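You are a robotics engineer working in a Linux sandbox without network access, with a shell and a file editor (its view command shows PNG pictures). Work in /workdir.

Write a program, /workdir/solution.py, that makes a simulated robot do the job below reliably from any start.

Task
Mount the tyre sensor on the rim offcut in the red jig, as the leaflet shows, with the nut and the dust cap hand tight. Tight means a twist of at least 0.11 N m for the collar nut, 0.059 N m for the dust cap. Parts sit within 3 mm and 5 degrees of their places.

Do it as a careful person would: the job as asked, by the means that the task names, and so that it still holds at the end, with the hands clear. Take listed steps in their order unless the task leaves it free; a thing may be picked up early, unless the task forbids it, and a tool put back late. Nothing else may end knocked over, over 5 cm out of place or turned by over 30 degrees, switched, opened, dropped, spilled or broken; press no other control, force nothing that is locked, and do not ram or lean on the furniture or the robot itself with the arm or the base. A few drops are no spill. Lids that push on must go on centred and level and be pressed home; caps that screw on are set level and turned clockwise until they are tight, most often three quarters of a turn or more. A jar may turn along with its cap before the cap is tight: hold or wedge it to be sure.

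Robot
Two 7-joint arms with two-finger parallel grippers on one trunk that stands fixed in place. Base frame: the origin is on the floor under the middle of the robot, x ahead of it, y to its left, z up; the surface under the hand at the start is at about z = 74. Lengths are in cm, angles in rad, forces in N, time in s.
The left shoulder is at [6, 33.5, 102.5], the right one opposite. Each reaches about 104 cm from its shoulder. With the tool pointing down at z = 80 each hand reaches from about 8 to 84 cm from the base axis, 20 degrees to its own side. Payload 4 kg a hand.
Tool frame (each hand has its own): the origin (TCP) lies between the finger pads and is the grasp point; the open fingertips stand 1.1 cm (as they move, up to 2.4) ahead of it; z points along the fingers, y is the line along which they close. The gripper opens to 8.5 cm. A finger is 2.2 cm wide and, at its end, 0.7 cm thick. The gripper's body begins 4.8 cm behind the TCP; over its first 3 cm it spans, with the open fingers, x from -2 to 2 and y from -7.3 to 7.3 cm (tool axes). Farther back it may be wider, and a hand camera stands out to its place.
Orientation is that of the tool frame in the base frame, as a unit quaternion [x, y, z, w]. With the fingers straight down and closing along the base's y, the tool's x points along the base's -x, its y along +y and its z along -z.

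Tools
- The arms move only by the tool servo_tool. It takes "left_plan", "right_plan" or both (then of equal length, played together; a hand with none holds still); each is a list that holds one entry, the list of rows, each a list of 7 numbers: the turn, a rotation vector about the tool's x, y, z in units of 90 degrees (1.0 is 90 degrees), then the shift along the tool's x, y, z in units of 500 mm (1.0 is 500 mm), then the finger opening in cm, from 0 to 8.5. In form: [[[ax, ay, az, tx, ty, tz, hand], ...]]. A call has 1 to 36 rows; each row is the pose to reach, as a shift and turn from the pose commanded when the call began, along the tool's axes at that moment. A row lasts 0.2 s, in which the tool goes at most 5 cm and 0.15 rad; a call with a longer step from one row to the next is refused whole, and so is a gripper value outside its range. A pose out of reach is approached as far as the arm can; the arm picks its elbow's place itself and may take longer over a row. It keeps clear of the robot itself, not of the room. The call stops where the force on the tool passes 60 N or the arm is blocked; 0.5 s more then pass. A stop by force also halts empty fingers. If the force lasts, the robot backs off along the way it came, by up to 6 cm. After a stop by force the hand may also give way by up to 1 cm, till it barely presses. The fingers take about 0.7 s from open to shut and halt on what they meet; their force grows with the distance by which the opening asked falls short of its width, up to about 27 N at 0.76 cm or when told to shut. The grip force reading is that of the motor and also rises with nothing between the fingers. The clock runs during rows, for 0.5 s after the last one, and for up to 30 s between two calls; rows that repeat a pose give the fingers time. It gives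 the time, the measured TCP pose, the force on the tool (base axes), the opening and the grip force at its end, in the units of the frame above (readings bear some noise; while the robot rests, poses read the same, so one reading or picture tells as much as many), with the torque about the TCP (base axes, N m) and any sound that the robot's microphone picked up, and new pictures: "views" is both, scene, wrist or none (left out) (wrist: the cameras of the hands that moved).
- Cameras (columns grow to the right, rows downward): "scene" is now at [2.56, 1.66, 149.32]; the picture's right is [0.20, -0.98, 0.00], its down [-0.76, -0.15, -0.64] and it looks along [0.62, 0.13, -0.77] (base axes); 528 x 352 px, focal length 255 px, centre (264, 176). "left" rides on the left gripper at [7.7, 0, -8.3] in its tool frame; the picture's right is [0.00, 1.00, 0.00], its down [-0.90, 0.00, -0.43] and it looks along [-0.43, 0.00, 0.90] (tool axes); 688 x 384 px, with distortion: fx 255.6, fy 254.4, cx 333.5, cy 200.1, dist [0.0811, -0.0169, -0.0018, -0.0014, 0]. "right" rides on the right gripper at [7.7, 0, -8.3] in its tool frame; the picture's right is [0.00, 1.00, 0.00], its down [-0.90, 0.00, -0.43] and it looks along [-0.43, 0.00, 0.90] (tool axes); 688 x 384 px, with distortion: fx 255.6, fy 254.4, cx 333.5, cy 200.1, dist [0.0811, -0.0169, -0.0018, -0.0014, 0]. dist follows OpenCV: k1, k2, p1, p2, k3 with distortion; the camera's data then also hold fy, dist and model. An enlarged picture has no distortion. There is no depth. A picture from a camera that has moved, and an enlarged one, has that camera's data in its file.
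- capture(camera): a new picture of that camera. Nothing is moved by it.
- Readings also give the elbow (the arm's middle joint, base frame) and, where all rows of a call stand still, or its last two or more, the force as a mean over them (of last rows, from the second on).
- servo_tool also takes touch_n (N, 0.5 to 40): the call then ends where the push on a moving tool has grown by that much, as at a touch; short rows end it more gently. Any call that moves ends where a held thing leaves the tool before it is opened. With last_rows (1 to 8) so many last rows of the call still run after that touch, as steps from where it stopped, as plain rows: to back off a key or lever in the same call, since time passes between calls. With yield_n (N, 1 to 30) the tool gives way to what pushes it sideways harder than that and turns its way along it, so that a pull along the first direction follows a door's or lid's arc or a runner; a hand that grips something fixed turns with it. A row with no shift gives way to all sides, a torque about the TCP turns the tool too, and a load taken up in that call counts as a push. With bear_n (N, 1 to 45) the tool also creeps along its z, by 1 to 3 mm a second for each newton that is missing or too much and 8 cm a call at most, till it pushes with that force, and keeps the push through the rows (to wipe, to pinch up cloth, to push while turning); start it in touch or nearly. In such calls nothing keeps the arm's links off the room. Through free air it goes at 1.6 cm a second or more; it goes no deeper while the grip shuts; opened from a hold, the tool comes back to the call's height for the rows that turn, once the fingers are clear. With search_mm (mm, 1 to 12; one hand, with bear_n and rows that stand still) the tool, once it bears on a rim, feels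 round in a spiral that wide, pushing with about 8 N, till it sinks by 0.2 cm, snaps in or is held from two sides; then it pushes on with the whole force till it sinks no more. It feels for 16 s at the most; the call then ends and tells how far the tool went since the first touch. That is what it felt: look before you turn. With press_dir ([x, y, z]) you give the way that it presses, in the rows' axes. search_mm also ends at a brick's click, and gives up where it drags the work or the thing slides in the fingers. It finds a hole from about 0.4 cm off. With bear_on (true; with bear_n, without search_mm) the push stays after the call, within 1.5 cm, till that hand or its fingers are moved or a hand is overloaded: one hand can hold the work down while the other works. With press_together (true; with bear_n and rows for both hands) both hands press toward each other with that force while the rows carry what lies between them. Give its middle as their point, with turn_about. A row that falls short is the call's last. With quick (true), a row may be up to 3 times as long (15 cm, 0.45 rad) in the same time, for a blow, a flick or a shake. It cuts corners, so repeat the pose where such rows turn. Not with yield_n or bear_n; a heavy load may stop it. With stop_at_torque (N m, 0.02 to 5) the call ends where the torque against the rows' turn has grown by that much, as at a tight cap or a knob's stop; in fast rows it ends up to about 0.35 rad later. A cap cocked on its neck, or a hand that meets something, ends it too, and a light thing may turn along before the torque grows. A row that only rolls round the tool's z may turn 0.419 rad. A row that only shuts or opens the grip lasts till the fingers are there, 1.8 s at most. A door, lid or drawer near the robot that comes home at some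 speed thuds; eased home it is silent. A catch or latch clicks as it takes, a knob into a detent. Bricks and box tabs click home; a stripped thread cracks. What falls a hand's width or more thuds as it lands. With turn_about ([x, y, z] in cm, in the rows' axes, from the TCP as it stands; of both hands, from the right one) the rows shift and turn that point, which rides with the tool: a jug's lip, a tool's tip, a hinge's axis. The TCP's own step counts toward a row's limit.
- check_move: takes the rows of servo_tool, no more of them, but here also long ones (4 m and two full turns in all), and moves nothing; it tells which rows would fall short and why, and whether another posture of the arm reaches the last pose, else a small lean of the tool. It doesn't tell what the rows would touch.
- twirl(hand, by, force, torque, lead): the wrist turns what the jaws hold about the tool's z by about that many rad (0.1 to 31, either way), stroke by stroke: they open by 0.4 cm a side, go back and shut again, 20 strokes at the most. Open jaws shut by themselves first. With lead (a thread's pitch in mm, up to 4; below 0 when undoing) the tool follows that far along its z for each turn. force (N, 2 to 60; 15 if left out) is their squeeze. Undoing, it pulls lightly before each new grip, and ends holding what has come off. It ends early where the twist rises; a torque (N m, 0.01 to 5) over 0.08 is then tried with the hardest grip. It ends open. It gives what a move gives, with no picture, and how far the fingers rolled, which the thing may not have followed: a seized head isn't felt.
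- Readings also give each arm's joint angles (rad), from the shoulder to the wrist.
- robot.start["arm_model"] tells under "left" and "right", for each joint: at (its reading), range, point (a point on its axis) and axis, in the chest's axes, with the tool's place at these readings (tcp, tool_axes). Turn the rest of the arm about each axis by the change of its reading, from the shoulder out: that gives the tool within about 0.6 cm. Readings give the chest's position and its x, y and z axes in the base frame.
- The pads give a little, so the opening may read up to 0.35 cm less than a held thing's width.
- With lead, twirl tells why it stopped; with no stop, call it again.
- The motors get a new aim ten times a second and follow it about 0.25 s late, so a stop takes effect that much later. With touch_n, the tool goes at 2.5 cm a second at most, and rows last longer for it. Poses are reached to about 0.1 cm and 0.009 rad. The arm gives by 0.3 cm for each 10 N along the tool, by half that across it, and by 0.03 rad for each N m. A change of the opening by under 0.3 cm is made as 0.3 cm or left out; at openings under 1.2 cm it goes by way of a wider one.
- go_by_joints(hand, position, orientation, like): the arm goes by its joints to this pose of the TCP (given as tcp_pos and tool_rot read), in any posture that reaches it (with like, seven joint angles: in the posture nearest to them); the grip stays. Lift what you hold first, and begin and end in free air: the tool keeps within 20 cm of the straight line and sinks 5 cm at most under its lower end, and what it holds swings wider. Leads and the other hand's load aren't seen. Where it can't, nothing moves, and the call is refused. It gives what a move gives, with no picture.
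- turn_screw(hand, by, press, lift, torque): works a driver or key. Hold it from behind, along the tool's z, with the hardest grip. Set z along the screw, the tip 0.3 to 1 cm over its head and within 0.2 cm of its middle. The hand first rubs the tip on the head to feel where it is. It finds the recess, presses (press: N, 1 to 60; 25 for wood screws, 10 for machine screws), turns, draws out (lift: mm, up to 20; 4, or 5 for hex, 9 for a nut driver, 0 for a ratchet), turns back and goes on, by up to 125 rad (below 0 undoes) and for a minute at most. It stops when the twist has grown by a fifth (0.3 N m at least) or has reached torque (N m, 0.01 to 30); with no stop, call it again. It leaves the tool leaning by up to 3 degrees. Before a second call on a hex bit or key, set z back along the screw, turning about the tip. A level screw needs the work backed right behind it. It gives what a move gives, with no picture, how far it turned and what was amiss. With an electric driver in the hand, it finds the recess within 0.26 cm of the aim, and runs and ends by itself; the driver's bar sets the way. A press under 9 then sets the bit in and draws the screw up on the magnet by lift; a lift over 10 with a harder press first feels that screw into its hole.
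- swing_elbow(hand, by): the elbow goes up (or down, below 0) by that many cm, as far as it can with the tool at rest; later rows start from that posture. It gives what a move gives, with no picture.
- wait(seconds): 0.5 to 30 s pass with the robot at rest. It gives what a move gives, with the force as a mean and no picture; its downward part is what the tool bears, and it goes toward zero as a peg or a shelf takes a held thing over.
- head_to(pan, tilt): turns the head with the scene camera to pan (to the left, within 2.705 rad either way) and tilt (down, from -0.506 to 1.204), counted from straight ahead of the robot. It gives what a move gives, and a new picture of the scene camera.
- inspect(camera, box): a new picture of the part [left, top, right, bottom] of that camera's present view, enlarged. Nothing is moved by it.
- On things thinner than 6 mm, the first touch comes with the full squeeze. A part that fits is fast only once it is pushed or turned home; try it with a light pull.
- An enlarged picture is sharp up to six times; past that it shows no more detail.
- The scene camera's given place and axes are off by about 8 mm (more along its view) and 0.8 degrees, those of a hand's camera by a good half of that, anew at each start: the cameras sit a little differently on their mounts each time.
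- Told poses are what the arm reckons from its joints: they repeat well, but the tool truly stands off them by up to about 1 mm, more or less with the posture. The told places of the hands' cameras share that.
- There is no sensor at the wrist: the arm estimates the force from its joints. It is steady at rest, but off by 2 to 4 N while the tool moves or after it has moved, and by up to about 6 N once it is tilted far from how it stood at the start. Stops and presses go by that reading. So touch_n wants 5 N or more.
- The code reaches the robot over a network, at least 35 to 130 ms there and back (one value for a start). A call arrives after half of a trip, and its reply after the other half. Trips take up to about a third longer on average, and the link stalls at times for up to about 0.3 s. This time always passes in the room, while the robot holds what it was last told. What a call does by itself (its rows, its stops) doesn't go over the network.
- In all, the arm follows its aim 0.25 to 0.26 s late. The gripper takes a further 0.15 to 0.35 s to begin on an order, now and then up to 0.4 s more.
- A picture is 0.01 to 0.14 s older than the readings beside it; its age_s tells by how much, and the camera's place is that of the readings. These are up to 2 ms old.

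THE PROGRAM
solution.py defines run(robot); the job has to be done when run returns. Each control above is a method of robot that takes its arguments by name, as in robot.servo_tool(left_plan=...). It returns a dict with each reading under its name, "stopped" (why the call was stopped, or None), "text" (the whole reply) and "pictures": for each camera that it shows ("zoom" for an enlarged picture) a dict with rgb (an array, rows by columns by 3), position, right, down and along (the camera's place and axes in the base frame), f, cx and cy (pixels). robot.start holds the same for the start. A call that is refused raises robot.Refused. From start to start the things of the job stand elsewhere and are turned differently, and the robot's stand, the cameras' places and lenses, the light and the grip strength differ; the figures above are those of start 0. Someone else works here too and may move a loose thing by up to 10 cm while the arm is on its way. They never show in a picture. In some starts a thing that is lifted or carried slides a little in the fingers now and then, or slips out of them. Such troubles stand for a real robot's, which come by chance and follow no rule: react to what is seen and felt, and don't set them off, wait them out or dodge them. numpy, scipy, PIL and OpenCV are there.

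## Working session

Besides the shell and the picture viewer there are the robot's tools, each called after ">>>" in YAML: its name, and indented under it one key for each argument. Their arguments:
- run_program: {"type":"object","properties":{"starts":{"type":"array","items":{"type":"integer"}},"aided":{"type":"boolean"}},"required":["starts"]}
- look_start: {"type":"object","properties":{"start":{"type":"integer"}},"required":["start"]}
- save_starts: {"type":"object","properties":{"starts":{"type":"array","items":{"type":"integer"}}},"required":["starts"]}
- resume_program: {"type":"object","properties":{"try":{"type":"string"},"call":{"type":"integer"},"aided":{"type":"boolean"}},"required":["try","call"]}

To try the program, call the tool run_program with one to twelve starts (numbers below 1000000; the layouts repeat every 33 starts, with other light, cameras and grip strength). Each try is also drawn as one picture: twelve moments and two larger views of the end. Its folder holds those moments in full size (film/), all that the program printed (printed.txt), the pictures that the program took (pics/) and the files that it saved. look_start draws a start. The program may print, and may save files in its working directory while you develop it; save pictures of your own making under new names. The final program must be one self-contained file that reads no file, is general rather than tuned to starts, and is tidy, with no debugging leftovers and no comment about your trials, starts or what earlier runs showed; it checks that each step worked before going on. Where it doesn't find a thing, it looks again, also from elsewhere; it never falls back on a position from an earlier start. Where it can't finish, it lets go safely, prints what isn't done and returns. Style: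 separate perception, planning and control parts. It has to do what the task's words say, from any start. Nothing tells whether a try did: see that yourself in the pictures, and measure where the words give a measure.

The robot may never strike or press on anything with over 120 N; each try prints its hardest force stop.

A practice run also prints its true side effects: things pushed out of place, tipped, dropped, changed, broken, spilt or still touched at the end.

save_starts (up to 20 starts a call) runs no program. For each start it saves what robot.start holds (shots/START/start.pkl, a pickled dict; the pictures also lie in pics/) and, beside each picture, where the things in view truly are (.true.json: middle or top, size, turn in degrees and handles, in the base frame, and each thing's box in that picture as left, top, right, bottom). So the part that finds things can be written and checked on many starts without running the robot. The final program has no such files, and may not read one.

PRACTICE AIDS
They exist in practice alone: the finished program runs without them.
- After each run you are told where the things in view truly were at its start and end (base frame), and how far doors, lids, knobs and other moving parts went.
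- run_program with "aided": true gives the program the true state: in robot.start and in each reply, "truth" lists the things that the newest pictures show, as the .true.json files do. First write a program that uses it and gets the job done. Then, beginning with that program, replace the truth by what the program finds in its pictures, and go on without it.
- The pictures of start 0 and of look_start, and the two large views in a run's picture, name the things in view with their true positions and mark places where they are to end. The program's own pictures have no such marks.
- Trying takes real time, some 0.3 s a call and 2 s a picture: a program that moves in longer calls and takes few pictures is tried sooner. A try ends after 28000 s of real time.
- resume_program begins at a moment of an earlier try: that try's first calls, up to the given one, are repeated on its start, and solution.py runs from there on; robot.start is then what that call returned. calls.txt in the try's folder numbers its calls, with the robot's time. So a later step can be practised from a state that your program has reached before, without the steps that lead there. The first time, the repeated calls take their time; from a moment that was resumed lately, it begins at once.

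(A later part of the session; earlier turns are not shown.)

```bash
cd /workdir; cat src/30_perception.py
```

```text
# ======================================================================================
# Perception: the parts' edges are matched with the pictures of the left hand's camera.
# ======================================================================================

SEEN, CLEARLY_SEEN = 0.42, 0.7  # the least score that counts as seeing a thing, and one that leaves no doubt


def tool_pose(reply, side):
    return pose(reply[side + "_tcp_pos"], Rotation.from_quat(reply[side + "_tool_rot"]).as_matrix())


def camera_pose(picture):
    axes = np.stack([picture["right"], picture["down"], picture["along"]], axis=1)
    return pose(picture["position"], Rotation.from_matrix(axes).as_matrix())


class Lens:
    """Turns points in the camera's frame into pixels, and pixels into rays."""

    def __init__(self, picture):
        self.focal = np.array([picture["f"], picture.get("fy", picture["f"])], float)
        self.centre = np.array([picture["cx"], picture["cy"]], float) - 0.5
        self.dist = np.array(picture.get("dist", np.zeros(5)), float)
        self.size = np.array(picture["rgb"].shape[1::-1])

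    def _bend(self, flat):
        x, y = flat.T
        k1, k2, p1, p2, k3 = self.dist
        r2 = np.minimum(x * x + y * y, 3.0)
        gain = r2 * (k1 + r2 * (k2 + r2 * k3))
        return np.stack([x * gain + 2 * p1 * x * y + p2 * (r2 + 2 * x * x),
                         y * gain + 2 * p2 * x * y + p1 * (r2 + 2 * y * y)], axis=1)

    def pixels(self, local):
        flat = local[:, :2] / np.maximum(local[:, 2:], 1e-3)
        return (flat + self._bend(flat) if self.dist.any() else flat) * self.focal + self.centre

    def rays(self, pixels):
        bent = flat = (np.asarray(pixels, float) - self.centre) / self.focal
        for _ in range(5):
            flat = bent - self._bend(flat)
        return np.c_[flat, np.ones(len(flat))]


class View(Lens):
    """One picture, with the tool's pose and opening when it was taken."""

    def __init__(self, picture, eye, opening):
        super().__init__(picture)
        self.eye, self.opening = eye, round(float(opening), 2)
        self.tool = camera_pose(picture) @ inverse(eye.told_mount)
        self.rgb = np.ascontiguousarray(picture["rgb"][..., :3]).astype(np.float32)
        self.tone = cv2.GaussianBlur(np.log(self.rgb + 25.0), (0, 0), 1.0)
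        red, green, blue = cv2.split(cv2.GaussianBlur(np.log(self.rgb + 8.0), (0, 0), 1.0))
        self.chroma = np.dstack([red - blue, green - (red + blue) / 2])
        self._fields = {}

    @property
    def camera(self):
        return self.tool @ self.eye.mount

    @property
    def hand(self):
        return hand_shape(self.opening), self.tool

    def project(self, points):
        return self.pixels(apply(inverse(self.camera), np.atleast_2d(points)))

    def ground(self, pixels, height):
        """Where the rays through these pixels meet a level plane."""
        camera = self.camera
        rays = self.rays(pixels) @ camera[:3, :3].T
        return camera[:3, 3] + rays * (height - camera[2, 3]) / np.minimum(rays[:, 2:], -0.05)

    def scale(self, point):
        """Pixels to the cm at this point."""
        return self.focal[0] / max(apply(inverse(self.camera), point)[2], 5.0)

    def coloured(self, colour):
        """The pixels of one colour, told by how they differ from the board's blue."""
        warm, green = cv2.split(self.chroma - self.eye.board_chroma)
        plain, light = np.abs(green) < 0.15, self.tone[..., 1]
        blue, grey = plain & (warm < 0.22), plain & (warm > 0.22) & (warm < 0.87)
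        return {
            "blue": blue,
            "grey": grey,
            "black": grey & (light < np.median(light[blue] if blue.any() else light) - 0.15),
            "wood": plain & (warm > 0.87) & (warm < 1.45),
            "red": (warm > 1.0) & (green < -0.23),
            "orange": (warm > 1.3) & (green > -0.23),
            "green": (warm < 0.95) & (green > 0.2),
        }[colour]

    def field(self, shrink):
        """The edges of the picture made smaller, as complex numbers: their firmness and twice their direction."""
        if shrink not in self._fields:
            small = cv2.resize(self.rgb, None, fx=1 / shrink, fy=1 / shrink, interpolation=cv2.INTER_AREA)
            tone = cv2.GaussianBlur(np.log(small + 25.0), (0, 0), 0.7)
            slope = (cv2.Sobel(tone, -1, 1, 0) + 1j * cv2.Sobel(tone, -1, 0, 1)) / 8
            field = (slope**2).sum(axis=2) / ((np.abs(slope) ** 2).sum(axis=2) + 0.04**2)
            self._fields[shrink] = field.astype(np.complex64)
        return self._fields[shrink]

    def edges_across(self, pixels, normals, reach):
        """The clearest edges along each normal: how far off they lie, and how clear they are."""
        steps = np.arange(-reach - 2, reach + 3)
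        along = normals[:, ::-1] * (1, -1)
        profile = 0
        for side in (-2.0, 0.0, 2.0):
            at = ((pixels + side * along)[:, None] + steps[:, None] * normals[:, None]).astype(np.float32)
            profile += cv2.remap(self.tone, at[..., 0], at[..., 1], cv2.INTER_LINEAR, None, cv2.BORDER_REPLICATE) / 3
        slope = np.linalg.norm(profile[:, 2:] - profile[:, :-2], axis=2) / 2
        a, b, c = slope[:, :-2], slope[:, 1:-1], slope[:, 2:]
        peak = (b >= a) & (b > c)
        where = steps[2:-2] + np.where(peak, 0.5 * (a - c) / np.minimum(a - 2 * b + c, -1e-9), 0)
        strength = peak * b**2 / (b**2 + 0.04**2) * (1 + np.minimum(b / 0.3, 1)) / 2
        best = np.argsort(-strength, axis=1)[:, :6]
        return np.take_along_axis(where, best, 1), np.take_along_axis(strength, best, 1)


@dataclass
class Sight:
    """A body as one view should show it. Others are (shape, pose) pairs that may hide it."""

    view: View
    shape: Shape
    place: np.ndarray
    others: tuple = ()

    def outline(self, chosen):
        local = inverse(self.view.camera) @ self.place
        return self.view.pixels(apply(local, self.shape.contour(inverse(local)[:3, 3], chosen)))

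    def visible(self):
        """The edge points in plain view: their numbers, their pixels and the normals there."""
        view, shape, camera = self.view, self.shape, self.view.camera
        local = inverse(camera) @ self.place
        eye = inverse(local)[:3, 3]
        points = shape.contour(eye)
        seen = apply(local, points)
        pixels = view.pixels(seen)
        run = view.pixels(apply(local, points + 0.01 * shape.tangents)) - pixels
        good = shape.on_surface(eye) & (seen[:, 2] > 1) & np.all((pixels > 4) & (pixels < view.size - 5), axis=1)
        good &= np.linalg.norm(run, axis=1) * seen[:, 2] > 0.002 * view.focal[0]
        for body, place in ((shape, self.place), *self.others):
            back = inverse(place) @ camera
            good[good] = ~body.hides(back[:3, 3], apply(back, seen[good]))
        chosen = np.flatnonzero(good)
        return chosen, pixels[chosen], unit(run[chosen, ::-1] * (1, -1))

    def shrink(self, fineness=1.0):
        """By how much to make the picture smaller so that a pixel is about a step between edge points."""
        pixels = 0.7 * self.shape.spacing * self.view.scale(self.place[:3, 3]) / fineness
        return max(round(2 * pixels) / 2, 1.0)

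    def scores(self, moves, shrink):
        """How well the picture's edges run along the outline, from 0 to 1, when that is moved by these pixels."""
        _, pixels, normals = self.visible()
        field = self.view.field(shrink)
        spots = np.rint((pixels + 0.5) / shrink - 0.5).astype(int) + np.rint(moves / shrink).astype(int)[:, None]
        found = field[np.clip(spots[..., 1], 0, field.shape[0] - 1), np.clip(spots[..., 0], 0, field.shape[1] - 1)]
        wanted = (normals[:, 0] - 1j * normals[:, 1]) ** 2
        return (found @ wanted.astype(np.complex64)).real / max(len(pixels), 0.2 * len(self.shape.points))

    def score(self):
        return float(self.scores(np.zeros((1, 2)), self.shrink(2.5))[0])


def fit(sights_for, spread, reaches):
    """The small numbers, each expected within its spread of zero, that lay these sights' outlines on the edges."""
    spread = np.array(spread, float)
    x, free = np.zeros(len(spread)), np.flatnonzero(spread)
    prior = 1 / spread[free] ** 2
    for reach in reaches:
        sights = sights_for(x)
        picks = [sight.visible() for sight in sights]
        found = [s.view.edges_across(p[1], p[2], reach) for s, p in zip(sights, picks) if len(p[0])]
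        if not found:
            break
        where, strength = (np.vstack(column) for column in zip(*found))
        slopes = np.stack([
            np.concatenate([np.sum((s.outline(p[0]) - p[1]) * p[2], axis=1) for s, p in zip(sights_for(x + dx), picks)])
            for dx in 1e-5 * np.eye(len(x))[free]], axis=1) / 1e-5
        step = np.zeros(len(free))
        for sigma in np.geomspace(reach / 2, max(reach / 6, 0.6), 12):
            likeness = strength * np.exp(-0.5 * ((where - (slopes @ step)[:, None]) / sigma) ** 2)
            share = 0.25 * likeness / (likeness.sum(axis=1, keepdims=True) + 0.1)
            firmness = slopes.T @ (slopes * share.sum(axis=1, keepdims=True)) + np.diag(prior)
            step = np.linalg.solve(firmness, slopes.T @ (share * where).sum(axis=1) - prior * x[free])
        x[free] += step
    return x


def refine(views, part, guess, spread, others=(), axes=np.eye(3), reaches=(8, 4, 3)):
    """The part's pose fitted to the views, as (score, pose). The spread is along and about the given axes."""
    middle = pose(apply(guess, part.middle), axes)

    def sights_for(x):
        place = middle @ nudge(x) @ inverse(middle) @ guess
        return [Sight(view, part.shape, place, (view.hand, *others)) for view in views]

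    sights = sights_for(fit(sights_for, spread, reaches))
    return float(np.mean([sight.score() for sight in sights])), sights[0].place


def best_first(found):
    return sorted(found, key=lambda item: -item[0])


def refine_widely(views, part, guess, spread, others=()):
    """The best of the fits that start at the guess and a spread away from it, each way."""
    steps = [np.zeros(3)] + [side * step for step in np.diag(spread[:3]) if step.max() > 0.05 for side in (-1, 1)]
    return best_first(refine(views, part, shift(*step) @ guess, spread, others) for step in steps)[0]


def likely_pixels(view, part, height, allowed):
    """Pixels amid enough of the part's colour, and their places on a level plane, as far as those are allowed."""
    centre = view.ground([view.size / 2], height)[0]
    shrink = Sight(view, part.shape, shift(*centre)).shrink()
    mask = cv2.resize(view.coloured(part.colour).astype(np.float32), None, fx=1 / shrink, fy=1 / shrink,
                      interpolation=cv2.INTER_AREA)
    girth = np.sort(np.ptp(part.shape.corners, axis=0))[:2].mean()
    hand, tool = view.hand

    def places(chosen):
        pixels = (np.argwhere(chosen)[:, ::-1] + 0.5) * shrink - 0.5
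        return pixels, view.ground(pixels, height)

    mask[mask > 0] *= ~hand.hides(view.eye.mount[:3, 3], apply(inverse(tool), places(mask > 0)[1]))
    pixels, points = places(cv2.GaussianBlur(mask, (0, 0), 0.3 * girth * view.scale(centre) / shrink) > part.cover)
    keep = allowed(points)
    return pixels[keep], points[keep], shrink


def likenesses(view, part, floor, allowed, tilts):
    """Rough poses in which the part may be resting at about this height in one view, as (score, pose), best first."""
    pixels, points, shrink = likely_pixels(view, part, floor + part.middle[2], allowed)
    cells = np.unique(np.floor((points[:, :2] - points[:1, :2]) / 5 + 0.5), axis=0, return_inverse=True)[1].ravel()
    found = []
    for cell, tilt in itertools.product(np.unique(cells), tilts):
        spots, centre, rest = pixels[cells == cell], points[cells == cell].mean(axis=0), part.resting(tilt)
        lift = apply(rest, part.middle)[2]
        anchor = spots[np.argmin(np.linalg.norm(points[cells == cell] - centre, axis=1))]
        best = (0.0,)
        for yaw in part.yaws(tilt):
            place = shift(*view.ground([anchor], floor + lift)[0]) @ upright((0, 0, -lift), yaw) @ rest
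            scores = Sight(view, part.shape, place).scores(spots - anchor, shrink)
            best = max(best, (scores.max(), yaw, scores.argmax()))
        if best[0] > 0:
            middle = view.ground([spots[best[2]]], floor + lift)[0]
            found.append((best[0], shift(*middle) @ upright((0, 0, -lift), best[1]) @ rest))
    return best_first(found)


def sharpened(views, part, place, spread, others):
    """A fit that starts from a rough pose."""
    reach = int(np.clip(3 * Sight(views[0], part.shape, place).shrink(), 4, 16))
    return refine(views, part, place, spread, others, reaches=(reach, reach // 2 + 1, 3))


def sightings(view, part, floor, allowed, tilts=(np.eye(4),), others=()):
    """The best of the likenesses, fitted to the view."""
    return best_first(sharpened([view], part, place, (0.3, 0.3, 0.3, 0.02, 0.02, 0.1), others)
                      for _, place in likenesses(view, part, floor, allowed, tilts)[:4])


def near(point, radius):
    return lambda points: np.linalg.norm((points - point)[:, :2], axis=1) < radius


def ranged(view, other, part, place):
    """The pose moved along one view's line of sight to where the other view shows it best."""
    middle, sight = apply(place, part.middle), Sight(other, part.shape, place)
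    slides = np.outer(np.arange(-3.0, 3.0, part.shape.spacing), unit(middle - view.camera[:3, 3]))
    scores = sight.scores(other.project(middle + slides) - other.project(middle), sight.shrink())
    return shift(*slides[scores.argmax()]) @ place


def stereo_poses(views, part, guesses, others):
    """Rough poses from the first of two views, fitted to both, as (merit, score, pose).

    The merit grows with the length of edge that a pose explains, so a part is not taken to lie upside down
    merely because less of it would then show.
    """
    found = []
    for _, place in guesses:
        score, place = sharpened(views, part, ranged(*views, part, place), (0.3, 0.3, 0.3, 0.15, 0.15, 0.15), others)
        score, place = refine(views, part, place, (0.2, 0.2, 0.2, 0.05, 0.05, 0.05), others)
        edges = sum(len(Sight(view, part.shape, place, (view.hand, *others)).visible()[0]) for view in views)
        found.append(((score - SEEN) * edges, score, place))
    return found


def resting_pose(views, part, floors, allowed, others):
    """The part's pose in two views from different sides, or None. It may lie at any of these heights, or lean."""
    found = []
    for floor, tilt, pair in itertools.product(floors, part.flat_tilts, (views, views[::-1])):
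        found += stereo_poses(pair, part, likenesses(pair[0], part, floor, allowed, [tilt])[:2], others)
    _, score, place = best_first(found)[0] if found else (0, 0, None)
    log("  flat", part.name, [(round(m), round(s, 2), six_of(raised(p, -floors[0]))) for m, s, p in best_first(found)[:1]])  #DBG
    if score < CLEARLY_SEEN:
        for floor, pair in zip(floors * 2, itertools.cycle((views, views[::-1]))):
            found += stereo_poses(pair, part, likenesses(pair[0], part, floor, allowed, part.all_tilts)[:6], others)
        _, score, place = best_first(found)[0] if found else (0, 0, None)
        log("  leaning", part.name, [(round(m), round(s, 2), six_of(raised(p, -floors[0]))) for m, s, p in best_first(found)[:2]])  #DBG
    return part.tidied(place) if score > SEEN + 0.1 else None


def held_pose(view, part, grip, expected):
    """The part's pose in the tool frame, as (score, pose). It may have slid or swung between the pads.

    One view tells little about a slide along the line of sight or a swing, so those have to earn their place.
    """
    pivot = apply(expected, grip.point)
    ray = unit((pivot - view.eye.mount[:3, 3]) * (1, 0, 1))
    axes = np.stack([np.cross(Y, ray), Y, ray], axis=1)

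    def merit(item):
        score, held = item
        depth = (apply(held, grip.point) - pivot) @ ray
        return score - 0.25 * (abs(depth) + abs(six_of(held @ inverse(expected))[4]))

    def fitted(held, spread):
        score, place = refine([view], part, view.tool @ held, spread, (), view.tool[:3, :3] @ axes, (10, 5, 3))
        return score, inverse(view.tool) @ place

    shrink = Sight(view, part.shape, view.tool @ expected).shrink()
    slides = np.outer(np.arange(-1.5, 1.5, 0.5 * part.shape.spacing), axes[:, 0])
    moves = view.project(apply(view.tool, pivot + slides)) - view.project(apply(view.tool, pivot))
    rough = []
    for depth, angle in itertools.product((-0.6, -0.3, 0.0, 0.3, 0.6), np.arange(-8, 9) * min(0.08, 0.3 / part.radius)):
        held = shift(*(pivot + depth * ray)) @ turn(Y, angle) @ shift(*-pivot) @ expected
        scores = Sight(view, part.shape, view.tool @ held, (view.hand,)).scores(moves, shrink)
        rough.append((scores.max(), shift(*slides[scores.argmax()]) @ held))
    found = [fitted(expected, (0.01, 0.03, 0.004, 0.002, 0.001, 0.01))]
    found += [fitted(held, (0.1, 0.05, 0.1, 0.01, 0.02, 0.04)) for _, held in sorted(rough, key=merit)[-4:]]
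    for s, h in (found[0], max(found[1:], key=merit)):  #DBG
        log("    held", round(s, 2), round(merit((s, h)), 2), apply(h, grip.point) - pivot, six_of(h @ inverse(expected))[3:])  #DBG
    best = max(found, key=merit)
    return best if merit(best) > merit(found[0]) + 0.04 else found[0]


def facing_front(views, jig):
    """The jig's pose or its half turn: the one whose FRONT label lies where the views show white on the red."""
    spots = np.linspace(0.2, 0.8, 15)[:, None] * (LABEL[1] - LABEL[0]) + LABEL[0] + (0, 0.15, 0)

    def whiteness(place):
        pixels = [np.clip(view.project(apply(place, spots)).astype(int), 0, view.size - 1) for view in views]
        return np.mean([view.chroma[p[:, 1], p[:, 0], 1] for view, p in zip(views, pixels)])

    return max(jig, jig @ turn(Z, np.pi), key=whiteness)


def blue_ground(view, level):
    """Points on the outline of the board, as far as the view shows it."""
    mask = cv2.morphologyEx(view.coloured("blue").astype(np.uint8), cv2.MORPH_OPEN, np.ones((5, 5)))
    outlines = cv2.findContours(mask, cv2.RETR_EXTERNAL, cv2.CHAIN_APPROX_NONE)[0]
    return view.ground(max(outlines, key=cv2.contourArea)[::5, 0], level)


def pegs_and_holders(view, level):
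    """Points over whatever is wooden in the view."""
    mask = cv2.morphologyEx(view.coloured("wood").astype(np.uint8), cv2.MORPH_OPEN, np.ones((3, 3)))
    points = view.ground(np.argwhere(mask)[:, ::-1], level + 0.6)
    return np.unique(np.round(points / 0.3), axis=0) * 0.3


class Eye:
    """The left hand's camera: takes views, and knows how it truly sits on the hand."""

    def __init__(self, robot, arm):
        self.robot, self.arm = robot, arm
        picture = robot.start["pictures"][arm.side]
        self.lens = Lens(picture)
        self.mount = self.told_mount = inverse(arm.pose) @ camera_pose(picture)
        self.board_chroma = np.zeros(2, np.float32)

    def whole(self):
        return View(self.robot.capture(camera=self.arm.side)["pictures"][self.arm.side], self, self.arm.width)

    def zoom(self, box):
        reply = self.robot.inspect(camera=self.arm.side, box=[int(round(edge)) for edge in box])
        return View(reply["pictures"]["zoom"], self, self.arm.width)

    def look(self, points, margin):
        """An enlarged view that takes in these points with a margin in cm."""
        local = apply(inverse(self.arm.pose @ self.mount), np.atleast_2d(points))
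        pixels, size = self.lens.pixels(local), self.lens.size
        extent = np.ptp(pixels, axis=0) + 2 * margin * self.lens.focal / local[:, 2].mean()
        half = size / 2 * np.clip((extent / size).max(), 1 / 6, 0.95)
        middle = np.clip((pixels.min(axis=0) + pixels.max(axis=0)) / 2, half, size - half)
        return self.zoom([*(middle - half), *(middle + half)])

    def balance(self, view):
        """Take the board's blue in this light as the measure for all colours; tells whether the board shows."""
        blue = view.chroma[view.chroma[..., 0] < -0.2]
        if len(blue) > 5000:
            self.board_chroma = np.median(blue, axis=0)
        return len(blue) > 5000

    def calibrate(self, views, places):
        """Fit the camera's mount to views of the jig from all round. Gives (score, jig's pose)."""
        corners = JIG.shape.corners[:24]
        seen = [apply(inverse(view.camera) @ place, corners) for view, place in zip(views, places)]
        first = upright(places[0][:3, 3], heading(places[0]))
        spread = np.array([0.5] * 3 + [0.01] * 3 + [1.0] * 3 + [0.05])

        def model(x):
            return self.told_mount @ nudge(x[:6]), first @ upright(x[6:9], x[9])

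        def misses(x):
            mount, jig = model(x)
            gaps = [view.pixels(apply(inverse(view.tool @ mount) @ jig, corners)) - view.pixels(points)
                    for view, points in zip(views, seen)]
            return np.r_[np.ravel(gaps) / 8, x / spread]

        rough = least_squares(misses, np.zeros(10), loss="soft_l1").x

        def sights_for(x):
            mount, jig = model(rough + x[:10])
            sights = []
            for view, slack in zip(views, x[10:].reshape(-1, 3)):
                back = view.camera @ inverse(view.tool @ mount)
                hand = (view.hand[0], back @ view.tool)
                sights.append(Sight(view, JIG.shape, back @ shift(*slack) @ jig, (hand,)))
            return sights

        x = fit(sights_for, np.r_[spread, np.full(3 * len(views), 0.03)], (8, 4, 3))
        score = float(np.mean([sight.score() for sight in sights_for(x)]))
        self.mount, jig = model(rough + x[:10])
        return score, jig
```

```bash
cd /workdir; cat src/40_planning.py src/50_control.py
```

```text
# ======================================================================================
# Planning: where the arm reaches, how to take a part and how to set it down.
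# ======================================================================================

TOOL_DOWN = turn(Y, np.pi)
TABLE, BOARD_THICKNESS = 74.0, 1.07
FALLEN = 0.4  # a part that leans more than this is stood up on the board first


class Trouble(Exception):
    """A step did not go as planned."""


def tool_at(coordinates):
    """The tool pose for x, y, z, a lean about the base's x and y, and a yaw about the tool's own axis."""
    return nudge([*coordinates[:5], 0.0]) @ turn(Z, coordinates[5]) @ TOOL_DOWN


def tool_axes(yaw, pitch=0.0):
    """Fingers down with a level closing line; a pitch leans the fingertips toward the camera's side."""
    return turn(Z, yaw) @ TOOL_DOWN @ turn(Y, pitch)


class Reach:
    """What the left arm can get to."""

    def __init__(self, start, side):
        model = start["arm_model"][side]
        chest = pose(start["chest position"], np.transpose(start["chest axes"]))
        base, shoulder, elbow, wrist = apply(chest, model["point"])[[0, 1, 3, 5]]
        self.shoulder = np.array([base[0], base[1] + np.linalg.norm((shoulder - base)[:2]), shoulder[2]])
        self.upper, self.fore = np.linalg.norm(elbow - shoulder), np.linalg.norm(wrist - elbow)
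        self.hand = np.linalg.norm(apply(chest, model["tcp"]) - wrist)
        self.span = self.upper + self.fore - 0.4
        self.bend = model["range"][5][1]

    def bearing(self, point):
        return float(np.arctan2(*(point - self.shoulder)[1::-1]))

    def easy_yaw(self, point):
        """The tool's yaw at this point with the wrist's roll about midway; the elbow stands out to the left."""
        return self.bearing(point) + np.pi - 0.2

    def wrist(self, tool):
        """The wrist as seen from the shoulder."""
        return tool[:3, 3] - self.hand * tool[:3, 2] - self.shoulder

    def coordinates(self, tool, roll=0.0):
        """The inverse of tool_at, with the yaw that lies nearest to this roll of the wrist."""
        tilt = swing(-Z, tool[:3, 2])
        yaw = heading(turn(-tilt, 1.0) @ tool @ TOOL_DOWN)
        middle = self.easy_yaw(tool[:3, 3]) + roll
        return np.r_[tool[:3, 3], tilt[:2], middle + wrap(yaw - middle)]

    def drawn_in(self, tool, spare=0.0):
        """The pose itself, or the one at its height that is just within reach."""
        x, y, z = self.wrist(tool)
        share = min(np.sqrt(max((self.span - spare) ** 2 - z**2, 0.0)) / np.hypot(x, y), 1.0) - 1
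        return shift(share * x, share * y) @ tool

    def strain(self, tool):
        """0 for an easy pose, more as the arm nears a limit, and infinite beyond one."""
        wrist = self.wrist(tool)
        length = np.linalg.norm(wrist)
        if length > self.span:
            return np.inf
        fold = np.arccos((length**2 + self.fore**2 - self.upper**2) / (2 * length * self.fore))
        forearm = apply(turn(unit(np.cross(Z, wrist)), fold), wrist / length)
        bend = np.arccos(np.clip(forearm @ tool[:3, 2], -1, 1))
        roll = abs(self.coordinates(tool)[5] - self.easy_yaw(tool[:3, 3]))
        spares = np.array([(self.span - length) / 0.5, (length - 30) / 8,
                           (self.bend - 0.08 - bend) / 0.08, (2.7 - roll) / 0.25])
        if spares.min() < 0:
            return np.inf
        return 5 * np.sum(np.maximum(1 - spares, 0)) + 0.1 * max(3 - spares[0], 0) + max(0.3 - bend, 0) + 0.05 * roll**2


class Scene:
    """What is known of the workplace."""

    TRAVEL = 14.5

    def __init__(self, level):
        self.level = level
        self.board = None
        self.clutter = np.zeros((0, 3))
        self.jig = None
        self.loose, self.seated = {}, {}

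    def add_board(self, points):
        points = points[:, :2] if self.board is None else np.vstack([self.board.points, points[:, :2]])
        self.board = ConvexHull(points)

    def beyond_board(self, points):
        return (points[:, :2] @ self.board.equations[:, :2].T + self.board.equations[:, 2]).max(axis=1)

    def in_work_area(self, points):
        """On the board, or on the table beside it or in front of it; the leaflet stands behind it."""
        return (self.beyond_board(points) < 15) & (points[:, 0] < self.board.max_bound[0])

    def bodies(self, but=()):
        """The (shape, pose) pairs of all that has been found."""
        places = {**self.loose, **{part: self.jig @ inner for part, inner in self.seated.items()}, JIG: self.jig}
        return [(part.shape, place) for part, place in places.items() if part not in but and place is not None]

    def seat(self, part):
        """Where the part belongs. All follow the stem as the sensor stands, the rim as far as its pins let it."""
        if part is SENSOR:
            return self.jig @ shift(z=part.seat)
        x, y, _ = 0.7 * self.seated[GROMMET][:3, 3] if part is RIM else apply(self.seated[SENSOR], (0, 0, STEM_TIP))
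        return self.jig @ shift(x, y, part.seat)

    def in_place(self, part, place):
        """Whether a part that stands like this is at its place on the jig, screwed down or not."""
        inner = inverse(self.jig) @ place
        lowest = THREADS[part].home if part in THREADS else part.seat
        off = inner[:3, 3] - (0, 0, np.clip(inner[2, 3], lowest, part.seat))
        square = part.small or abs(wrap(heading(inner), 2 * np.pi / part.turns)) < 0.07
        return np.linalg.norm(off) < 0.28 and lean(inner) < 0.08 and square

    def floors(self, point):
        """The heights at which a part may have come to rest near this point."""
        on_jig = np.linalg.norm((point - self.jig[:3, 3])[:2]) < 13
        return [self.level + height for height in ((0.0, 2.5, 5.5) if on_jig else (0.0,))]

    def room(self, tool, opening, but=()):
        """The gap between the hand and the nearest of the board, the table, the leaflet and the things found."""
        hand = hand_shape(round(opening, 2))
        local = np.vstack([hand.corners, hand.points, CAMERA_BODY.corners])
        corners = apply(tool, local)
        heights = corners[:, 2] - self.level
        heights += BOARD_THICKNESS * (self.beyond_board(corners) > 0.5)
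        bulk = local[:, 2] < -3.0
        gaps = [(heights - 0.7 * bulk).min(), (self.board.max_bound[0] + 0.6 + 0.4 * heights - corners[:, 0]).min()]
        for shape, place in self.bodies(but):
            if distance(tool, place) < 22:
                points = apply(inverse(tool) @ place, shape.contour(np.zeros(3)))
                gaps += [hand.gap(points), CAMERA_BODY.gap(points), shape.gap(apply(inverse(place), corners))]
        return min(gaps)

    def bare_room(self, part):
        """A function that tells how far points on the board are from its edge and from all on it but this part."""
        grid = np.mgrid[0:120:0.5, -60:80:0.5].transpose(1, 2, 0)
        free = self.beyond_board(grid.reshape(-1, 2)).reshape(grid.shape[:2]) < 1.0

        def cells(points):
            index = np.clip(np.rint((points[..., :2] - grid[0, 0]) / 0.5).astype(int), 0, np.subtract(free.shape, 1))
            return index[..., 0], index[..., 1]

        free[cells(np.vstack([self.clutter] + [apply(at, shape.points) for shape, at in self.bodies((part,))]))] = False
        free[cells(self.jig[:3, 3] + polygon(4.0, 0.0, 12))] = False
        gaps = 0.5 * cv2.distanceTransform(free.astype(np.uint8), cv2.DIST_L2, 5)
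        return lambda points: gaps[cells(points)]

    def way_clear(self, way):
        """The gap between the jig and the other things on the board while it is slid by this much."""
        points = np.vstack([self.clutter] + [apply(place, part.shape.points) for part, place in self.loose.items()])
        points = apply(inverse(self.jig), np.c_[points[:, :2], np.full(len(points), self.level + 1.0)])
        points = points[(np.abs(points[:, :2]) > JIG.shape.corners.max(axis=0)[:2] + 0.4).any(axis=1)]
        return min(JIG.shape.gap(points - share * way @ self.jig[:3, :3]) for share in np.linspace(0.2, 1.0, 5))

    def clutter_room(self, tool, opening, middle):
        """The gap between the fingers and the wooden pegs and holders, apart from one under this point."""
        points = self.clutter[near(middle, 8)(self.clutter) & ~near(middle, 1.1)(self.clutter)]
        points = np.vstack([points, points + (0, 0, 0.7), [middle + 50]])
        return hand_shape(round(opening, 2)).gap(apply(inverse(tool), points))


def grasp_on(grip, spin, pitch):
    """The tool's pose in the frame of the thing that it holds."""
    return shift(*grip.point) @ tool_axes(grip.spin + spin, pitch) @ shift(z=grip.depth - tip_lead(grip.width))


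def spins(count):
    count = count or 24
    return np.arange(count) * 2 * np.pi / count


def crowding(gap):
    return 1.5 * max(0.8 - gap, 0)


def cheapest(options):
    """The (cost, ...) tuple with the least cost, or None if none is possible."""
    return min((option for option in options if np.isfinite(option[0])), key=lambda option: option[0], default=None)


class Planner:
    PITCHES = np.arange(-31, 32) / 10
    STEEPEST = -0.5  # the fingers point down by at least this much

    def __init__(self, reach, scene):
        self.reach, self.scene = reach, scene
        self.tried = []  # the tool's poses at the grasps so far; one that did not do is not repeated if it can be helped

    def overhead(self, mount, point, height, aside=0.0):
        """A tool pose with the camera looking straight down from this height over the board."""
        axes = tool_axes(self.reach.bearing(point) + np.pi, np.arccos(mount[2, 2]))
        camera = np.r_[point[:2], self.scene.level + height] + aside * axes[:3, 1]
        return shift(*(camera - apply(axes, mount[:3, 3]))) @ axes

    def stations(self, mount):
        """Poses from which to look over the whole board, each seeing what the fingers hide in another."""
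        yield self.square_on(mount, (58.0, 7.0), 37)
        for offset in ((-12, -15), (-12, 15), (-2, -12), (-2, 12), (-24, 0)):
            board = self.scene.board
            middle = (63.0, 7.0) if board is None else (board.min_bound + board.max_bound) / 2
            yield self.square_on(mount, np.add(middle, offset), 33)

    def square_on(self, mount, spot, height):
        axes = tool_axes(np.pi, np.arccos(mount[2, 2]))
        return shift(*(np.r_[spot, self.scene.level + height] - apply(axes, mount[:3, 3]))) @ axes

    def around(self, point, roll, pitch, back=13.5):
        """A tool pose that shows this point just ahead of the fingers, with the wrist rolled from its middle."""
        return shift(*point) @ tool_axes(self.reach.easy_yaw(point) + roll, pitch) @ shift(-1.0, 0, -back)

    def cost_at(self, tool, grip, rise, but, least=0.05):
        """How hard it is to come down to this pose from so high above, and to work the fingers there."""
        cost = self.reach.strain(tool) + self.reach.strain(raised(tool, rise)) if tool[2, 2] < self.STEEPEST else np.inf
        if not np.isfinite(cost):
            return cost
        gap = min(self.scene.room(tool, opening, but) for opening in (grip.width, grip.opening))
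        return cost + crowding(gap) if gap > least else np.inf

    def placing(self, part, grip, held):
        """The best (cost, the part's pose) for setting it on the jig when it is held like this, or None."""
        targets = [self.scene.seat(part) @ turn(Z, spin) for spin in spins(0 if part.small else part.turns)]
        if held[2, 2] > -0.8:
            return None
        rise = part.entry + 1.0 - part.seat
        return cheapest((self.cost_at(target @ inverse(held), grip, rise, (part,), -0.15), target) for target in targets)

    def parking(self, part, grip, held):
        """The best (cost, the part's pose) for laying it on the board, as near to upright as can be, or None."""
        spots = np.mgrid[40:80:1.5, -20:50:1.5, :1].reshape(3, -1).T + (0, 0, self.scene.level)
        unease = np.abs(np.linalg.norm((spots - self.reach.shoulder)[:, :2], axis=1) - 52)
        spots = spots[np.argsort(unease + 0.3 * np.linalg.norm(spots - self.scene.jig[:3, 3], axis=1))]
        outline = np.vstack([part.shape.points[::6], apply(inverse(held), hand_shape(grip.opening).points[::12])])
        level_grip = turn(Z, -np.arctan2(held[1, 1], held[1, 0]) if part.small else 0.0)
        bare = self.scene.bare_room(part)
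        for tilt in part.flat_tilts:
            options = []
            for yaw, spin in itertools.product(spins(12), spins(1 if part is RIM or lean(tilt) == 0 else 2)):
                rest = turn(Z, yaw) @ part.resting(tilt) @ turn(Z, spin) @ level_grip
                if (rest @ inverse(held))[2, 2] < self.STEEPEST:
                    for spot in spots[bare(spots[:, None] + apply(rest, outline)).min(axis=1) > 2.0][:1]:
                        cost = self.cost_at(shift(*spot) @ rest @ inverse(held), grip, 3.0, (part,), 0.0)
                        lengthwise = abs(rest[:2, 2] @ unit((spot - self.reach.shoulder)[:2]))
                        options.append((cost + 4 * lean(tilt) + 2 * lengthwise, shift(*spot) @ rest))
            if cheapest(options):
                return cheapest(options)
        return None

    def grasps(self, part, place):
        """The ways to get the fingers round a part that lies at this place, as (cost, grip, grasp), handy ones first."""
        middle, points = apply(place, part.middle), part.shape.contour(np.zeros(3))
        count = 4 if part.small and np.sin(lean(place)) > 0.1 else part.turns * (1 + (part is RIM))
        ways = [(1.5 * min(rank, 2) + 3 * abs(pitch - grip.pitch), grip, pitch)
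                for rank, grip in enumerate(part.grips) for pitch in self.PITCHES]
        for unease, grip, pitch in sorted(ways, key=lambda way: way[0]):
            options = []
            for grasp in (grasp_on(grip, spin, pitch) for spin in spins(count)):
                tool = place @ grasp
                if tool[2, 2] > self.STEEPEST or hand_shape(grip.width).gap(apply(inverse(grasp), points)) < -0.13:
                    continue
                cost = unease + 3 * abs(tool[2, 1]) + self.cost_at(tool, grip, 3.0, (part,))
                if np.isfinite(cost):
                    cost += crowding(self.scene.clutter_room(tool, grip.opening, middle))
                    options.append((cost + sum(np.abs(tool - other).max() < 0.25 for other in self.tried), grip, grasp))
            yield from sorted(options, key=lambda option: option[0])[:2]

    def taking(self, part, place):
        """The best (grip, grasp) on a part: one by which it can be set on the jig, or else be laid down better."""
        grasps = list(itertools.islice(self.grasps(part, place), 14))
        for onward in (self.placing, self.parking) if lean(place) < FALLEN else (self.parking,):
            steps = [onward(part, grip, inverse(grasp)) for _, grip, grasp in grasps]
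            best = cheapest((cost + step[0], grip, grasp) for (cost, grip, grasp), step in zip(grasps, steps) if step)
            if best:
                self.tried.append(place @ best[2])
                return best[1:]
        raise Trouble(f"there is no way to take the {part.name}")

    def within_reach(self):
        """The nearest pose of the jig at which the hand can stand upright over the cap; None if it is there."""
        scene = self.scene
        tool = scene.jig @ shift(z=CAP.seat + 2.0) @ grasp_on(CAP.grips[0], 0.0, 0.0)
        if distance(tool, self.reach.drawn_in(tool, 0.25)) < 0.01:
            return None
        needed = distance(tool, self.reach.drawn_in(tool, 0.9))
        options = []
        for aside in np.linspace(-0.9, 0.9, 7):
            way = -needed / np.cos(aside) * turn(Z, self.reach.bearing(tool[:3, 3]) + aside)[:3, 0]
            options.append((np.linalg.norm(way) + 3 * crowding(scene.way_clear(way)), shift(*way) @ scene.jig))
        return min(options, key=lambda option: option[0])[1]

    def sliding(self, goal):
        """The best (grip, grasp) by which to slide the jig to this pose."""
        options = []
        for grip in RIM_GRIPS if RIM in self.scene.seated else POST_GRIPS:
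            for spin, pitch in itertools.product(spins(2), self.PITCHES):
                grasp = grasp_on(grip, spin, pitch)
                cost = self.cost_at(self.scene.jig @ grasp, grip, 2.5, (RIM,) if grip in RIM_GRIPS else (), -0.03)
                options.append((cost + 2 * abs(pitch) + grip.spin + self.reach.strain(goal @ grasp), grip, grasp))
        if not cheapest(options):
            raise Trouble("the jig is out of reach")
        return cheapest(options)[1:]

# ======================================================================================
# Control: one arm, moved along straight lines.
# ======================================================================================


class Dropped(Trouble):
    """What the fingers held has left them."""


class Arm:
    """Sends rows to one arm and keeps track of the pose that they are counted from."""

    ROWS, ROW_TURN = 18, 0.14

    def __init__(self, robot, side):
        self.robot, self.side = robot, side
        self.reach = Reach(robot.start, side)
        self._read(robot.start)
        self.aim, self.opening = self.pose, min(self.width, 8.5)

    def _read(self, reply):
        self.pose = tool_pose(reply, self.side)
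        self.width = float(reply[self.side + "_width"])
        self.force = np.array(reply[self.side + "_contact_force"], float)
        self.joints = np.array(reply[self.side + "_joint angles"], float)
        self.roll = -self.joints[6]
        self.stopped = reply["stopped"]
        return reply

    def _call(self, control, **arguments):
        try:
            self._read(getattr(self.robot, control)(**arguments))
        except self.robot.Refused as refusal:
            raise Trouble(f"a move was refused: {refusal}") from refusal

    def play(self, poses, **options):
        """Run through the poses in one call; tells whether it got to the end."""
        steps = [six_of(inverse(self.aim) @ p) for p in poses]
        rows = [[*map(float, s[3:] / (np.pi / 2)), *map(float, s[:3] / 50), float(self.opening)] for s in steps]
        self._call("servo_tool", **{self.side + "_plan": [rows]}, views="none", **options)
        slack = six_of(inverse(poses[-1]) @ self.pose)
        if np.linalg.norm(slack[:3]) > 0.12 or np.linalg.norm(slack[3:]) > 0.012 or self.stopped:  #DBG
            log("      slack", len(poses), slack, self.force, (self.stopped or "")[:70])  #DBG
        if self.stopped or np.linalg.norm(slack[:3]) > 0.6 or np.linalg.norm(slack[3:]) > 0.06:
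            self.aim = self.pose
        else:
            self.aim = poses[-1] @ nudge(0.25 * slack * (np.linalg.norm(slack[:3]) < 0.12))
        if "left the tool" in (self.stopped or ""):
            raise Dropped("a part slipped out of the fingers")
        return not self.stopped

    def _line(self, start, end, step):
        change = end - start
        angle = np.hypot(*change[3:5]) + abs(change[5])
        count = int(np.ceil(max(np.linalg.norm(change[:3]) / step, angle / self.ROW_TURN, 1) - 0.05))
        return [start + change * k / count for k in range(1, count + 1)]

    def _follow(self, goals, step, rests, **options):
        """Go by these poses, rolling the way round that the wrist allows; tells whether nothing stopped it."""
        path = [self.reach.coordinates(self.aim, self.roll)]
        for goal in goals:
            path += self._line(path[-1], self.reach.coordinates(self.reach.drawn_in(goal)), step)
        path = path[1:] + path[-1:] * rests
        for _ in range(len(path) // self.ROWS + 2):
            path[:1] = self._line(self.reach.coordinates(self.aim, self.roll), path[0], step)
            if not self.play([tool_at(point) for point in path[:self.ROWS]], **options):
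                return False
            del path[:self.ROWS]
            if not path:
                break
        return True

    def move(self, *goals, step=4.0, settle=False):
        """Go through free air, to the last pose or as near to it as the arm is long."""
        if not self._follow(goals, step, 2 * settle):
            raise Trouble(self.stopped)
        if distance(self.pose, self.reach.drawn_in(goals[-1])) > 2.0:
            raise Trouble("the arm fell short")

    def unfold(self, goal):
        """Go to a pose high over the work by the joints, into the posture with the elbow up that Reach reckons with."""
        roll = self.reach.coordinates(goal)[5] - self.reach.easy_yaw(goal[:3, 3])
        like = [-self.reach.bearing(goal[:3, 3]) - 0.2, 0.4, -0.2, 1.4, 0.1, 1.4, -roll]
        self._call("go_by_joints", hand=self.side, position=goal[:3, 3].tolist(), like=like,
                   orientation=Rotation.from_matrix(goal[:3, :3]).as_quat().tolist())
        self.aim = self.pose

    def feel(self, goal, force=7.0, step=0.3):
        """Go slowly till the goal or a touch; tells whether it got to the goal."""
        return self._follow([goal], step, 1, touch_n=force)

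    def grip(self, opening):
        self.opening = float(np.clip(opening, 0.0, 8.5))
        self.play([self.aim] * 5)

    def twirl(self, angle, thread):
        """Screw on what stands between the fingers; tells whether the twist rose to the thread's torque."""
        self._call("twirl", hand=self.side, by=angle, lead=thread.lead, torque=thread.torque)
        self.aim, self.opening = self.pose, self.width
        return "torque asked" in (self.stopped or "")
```

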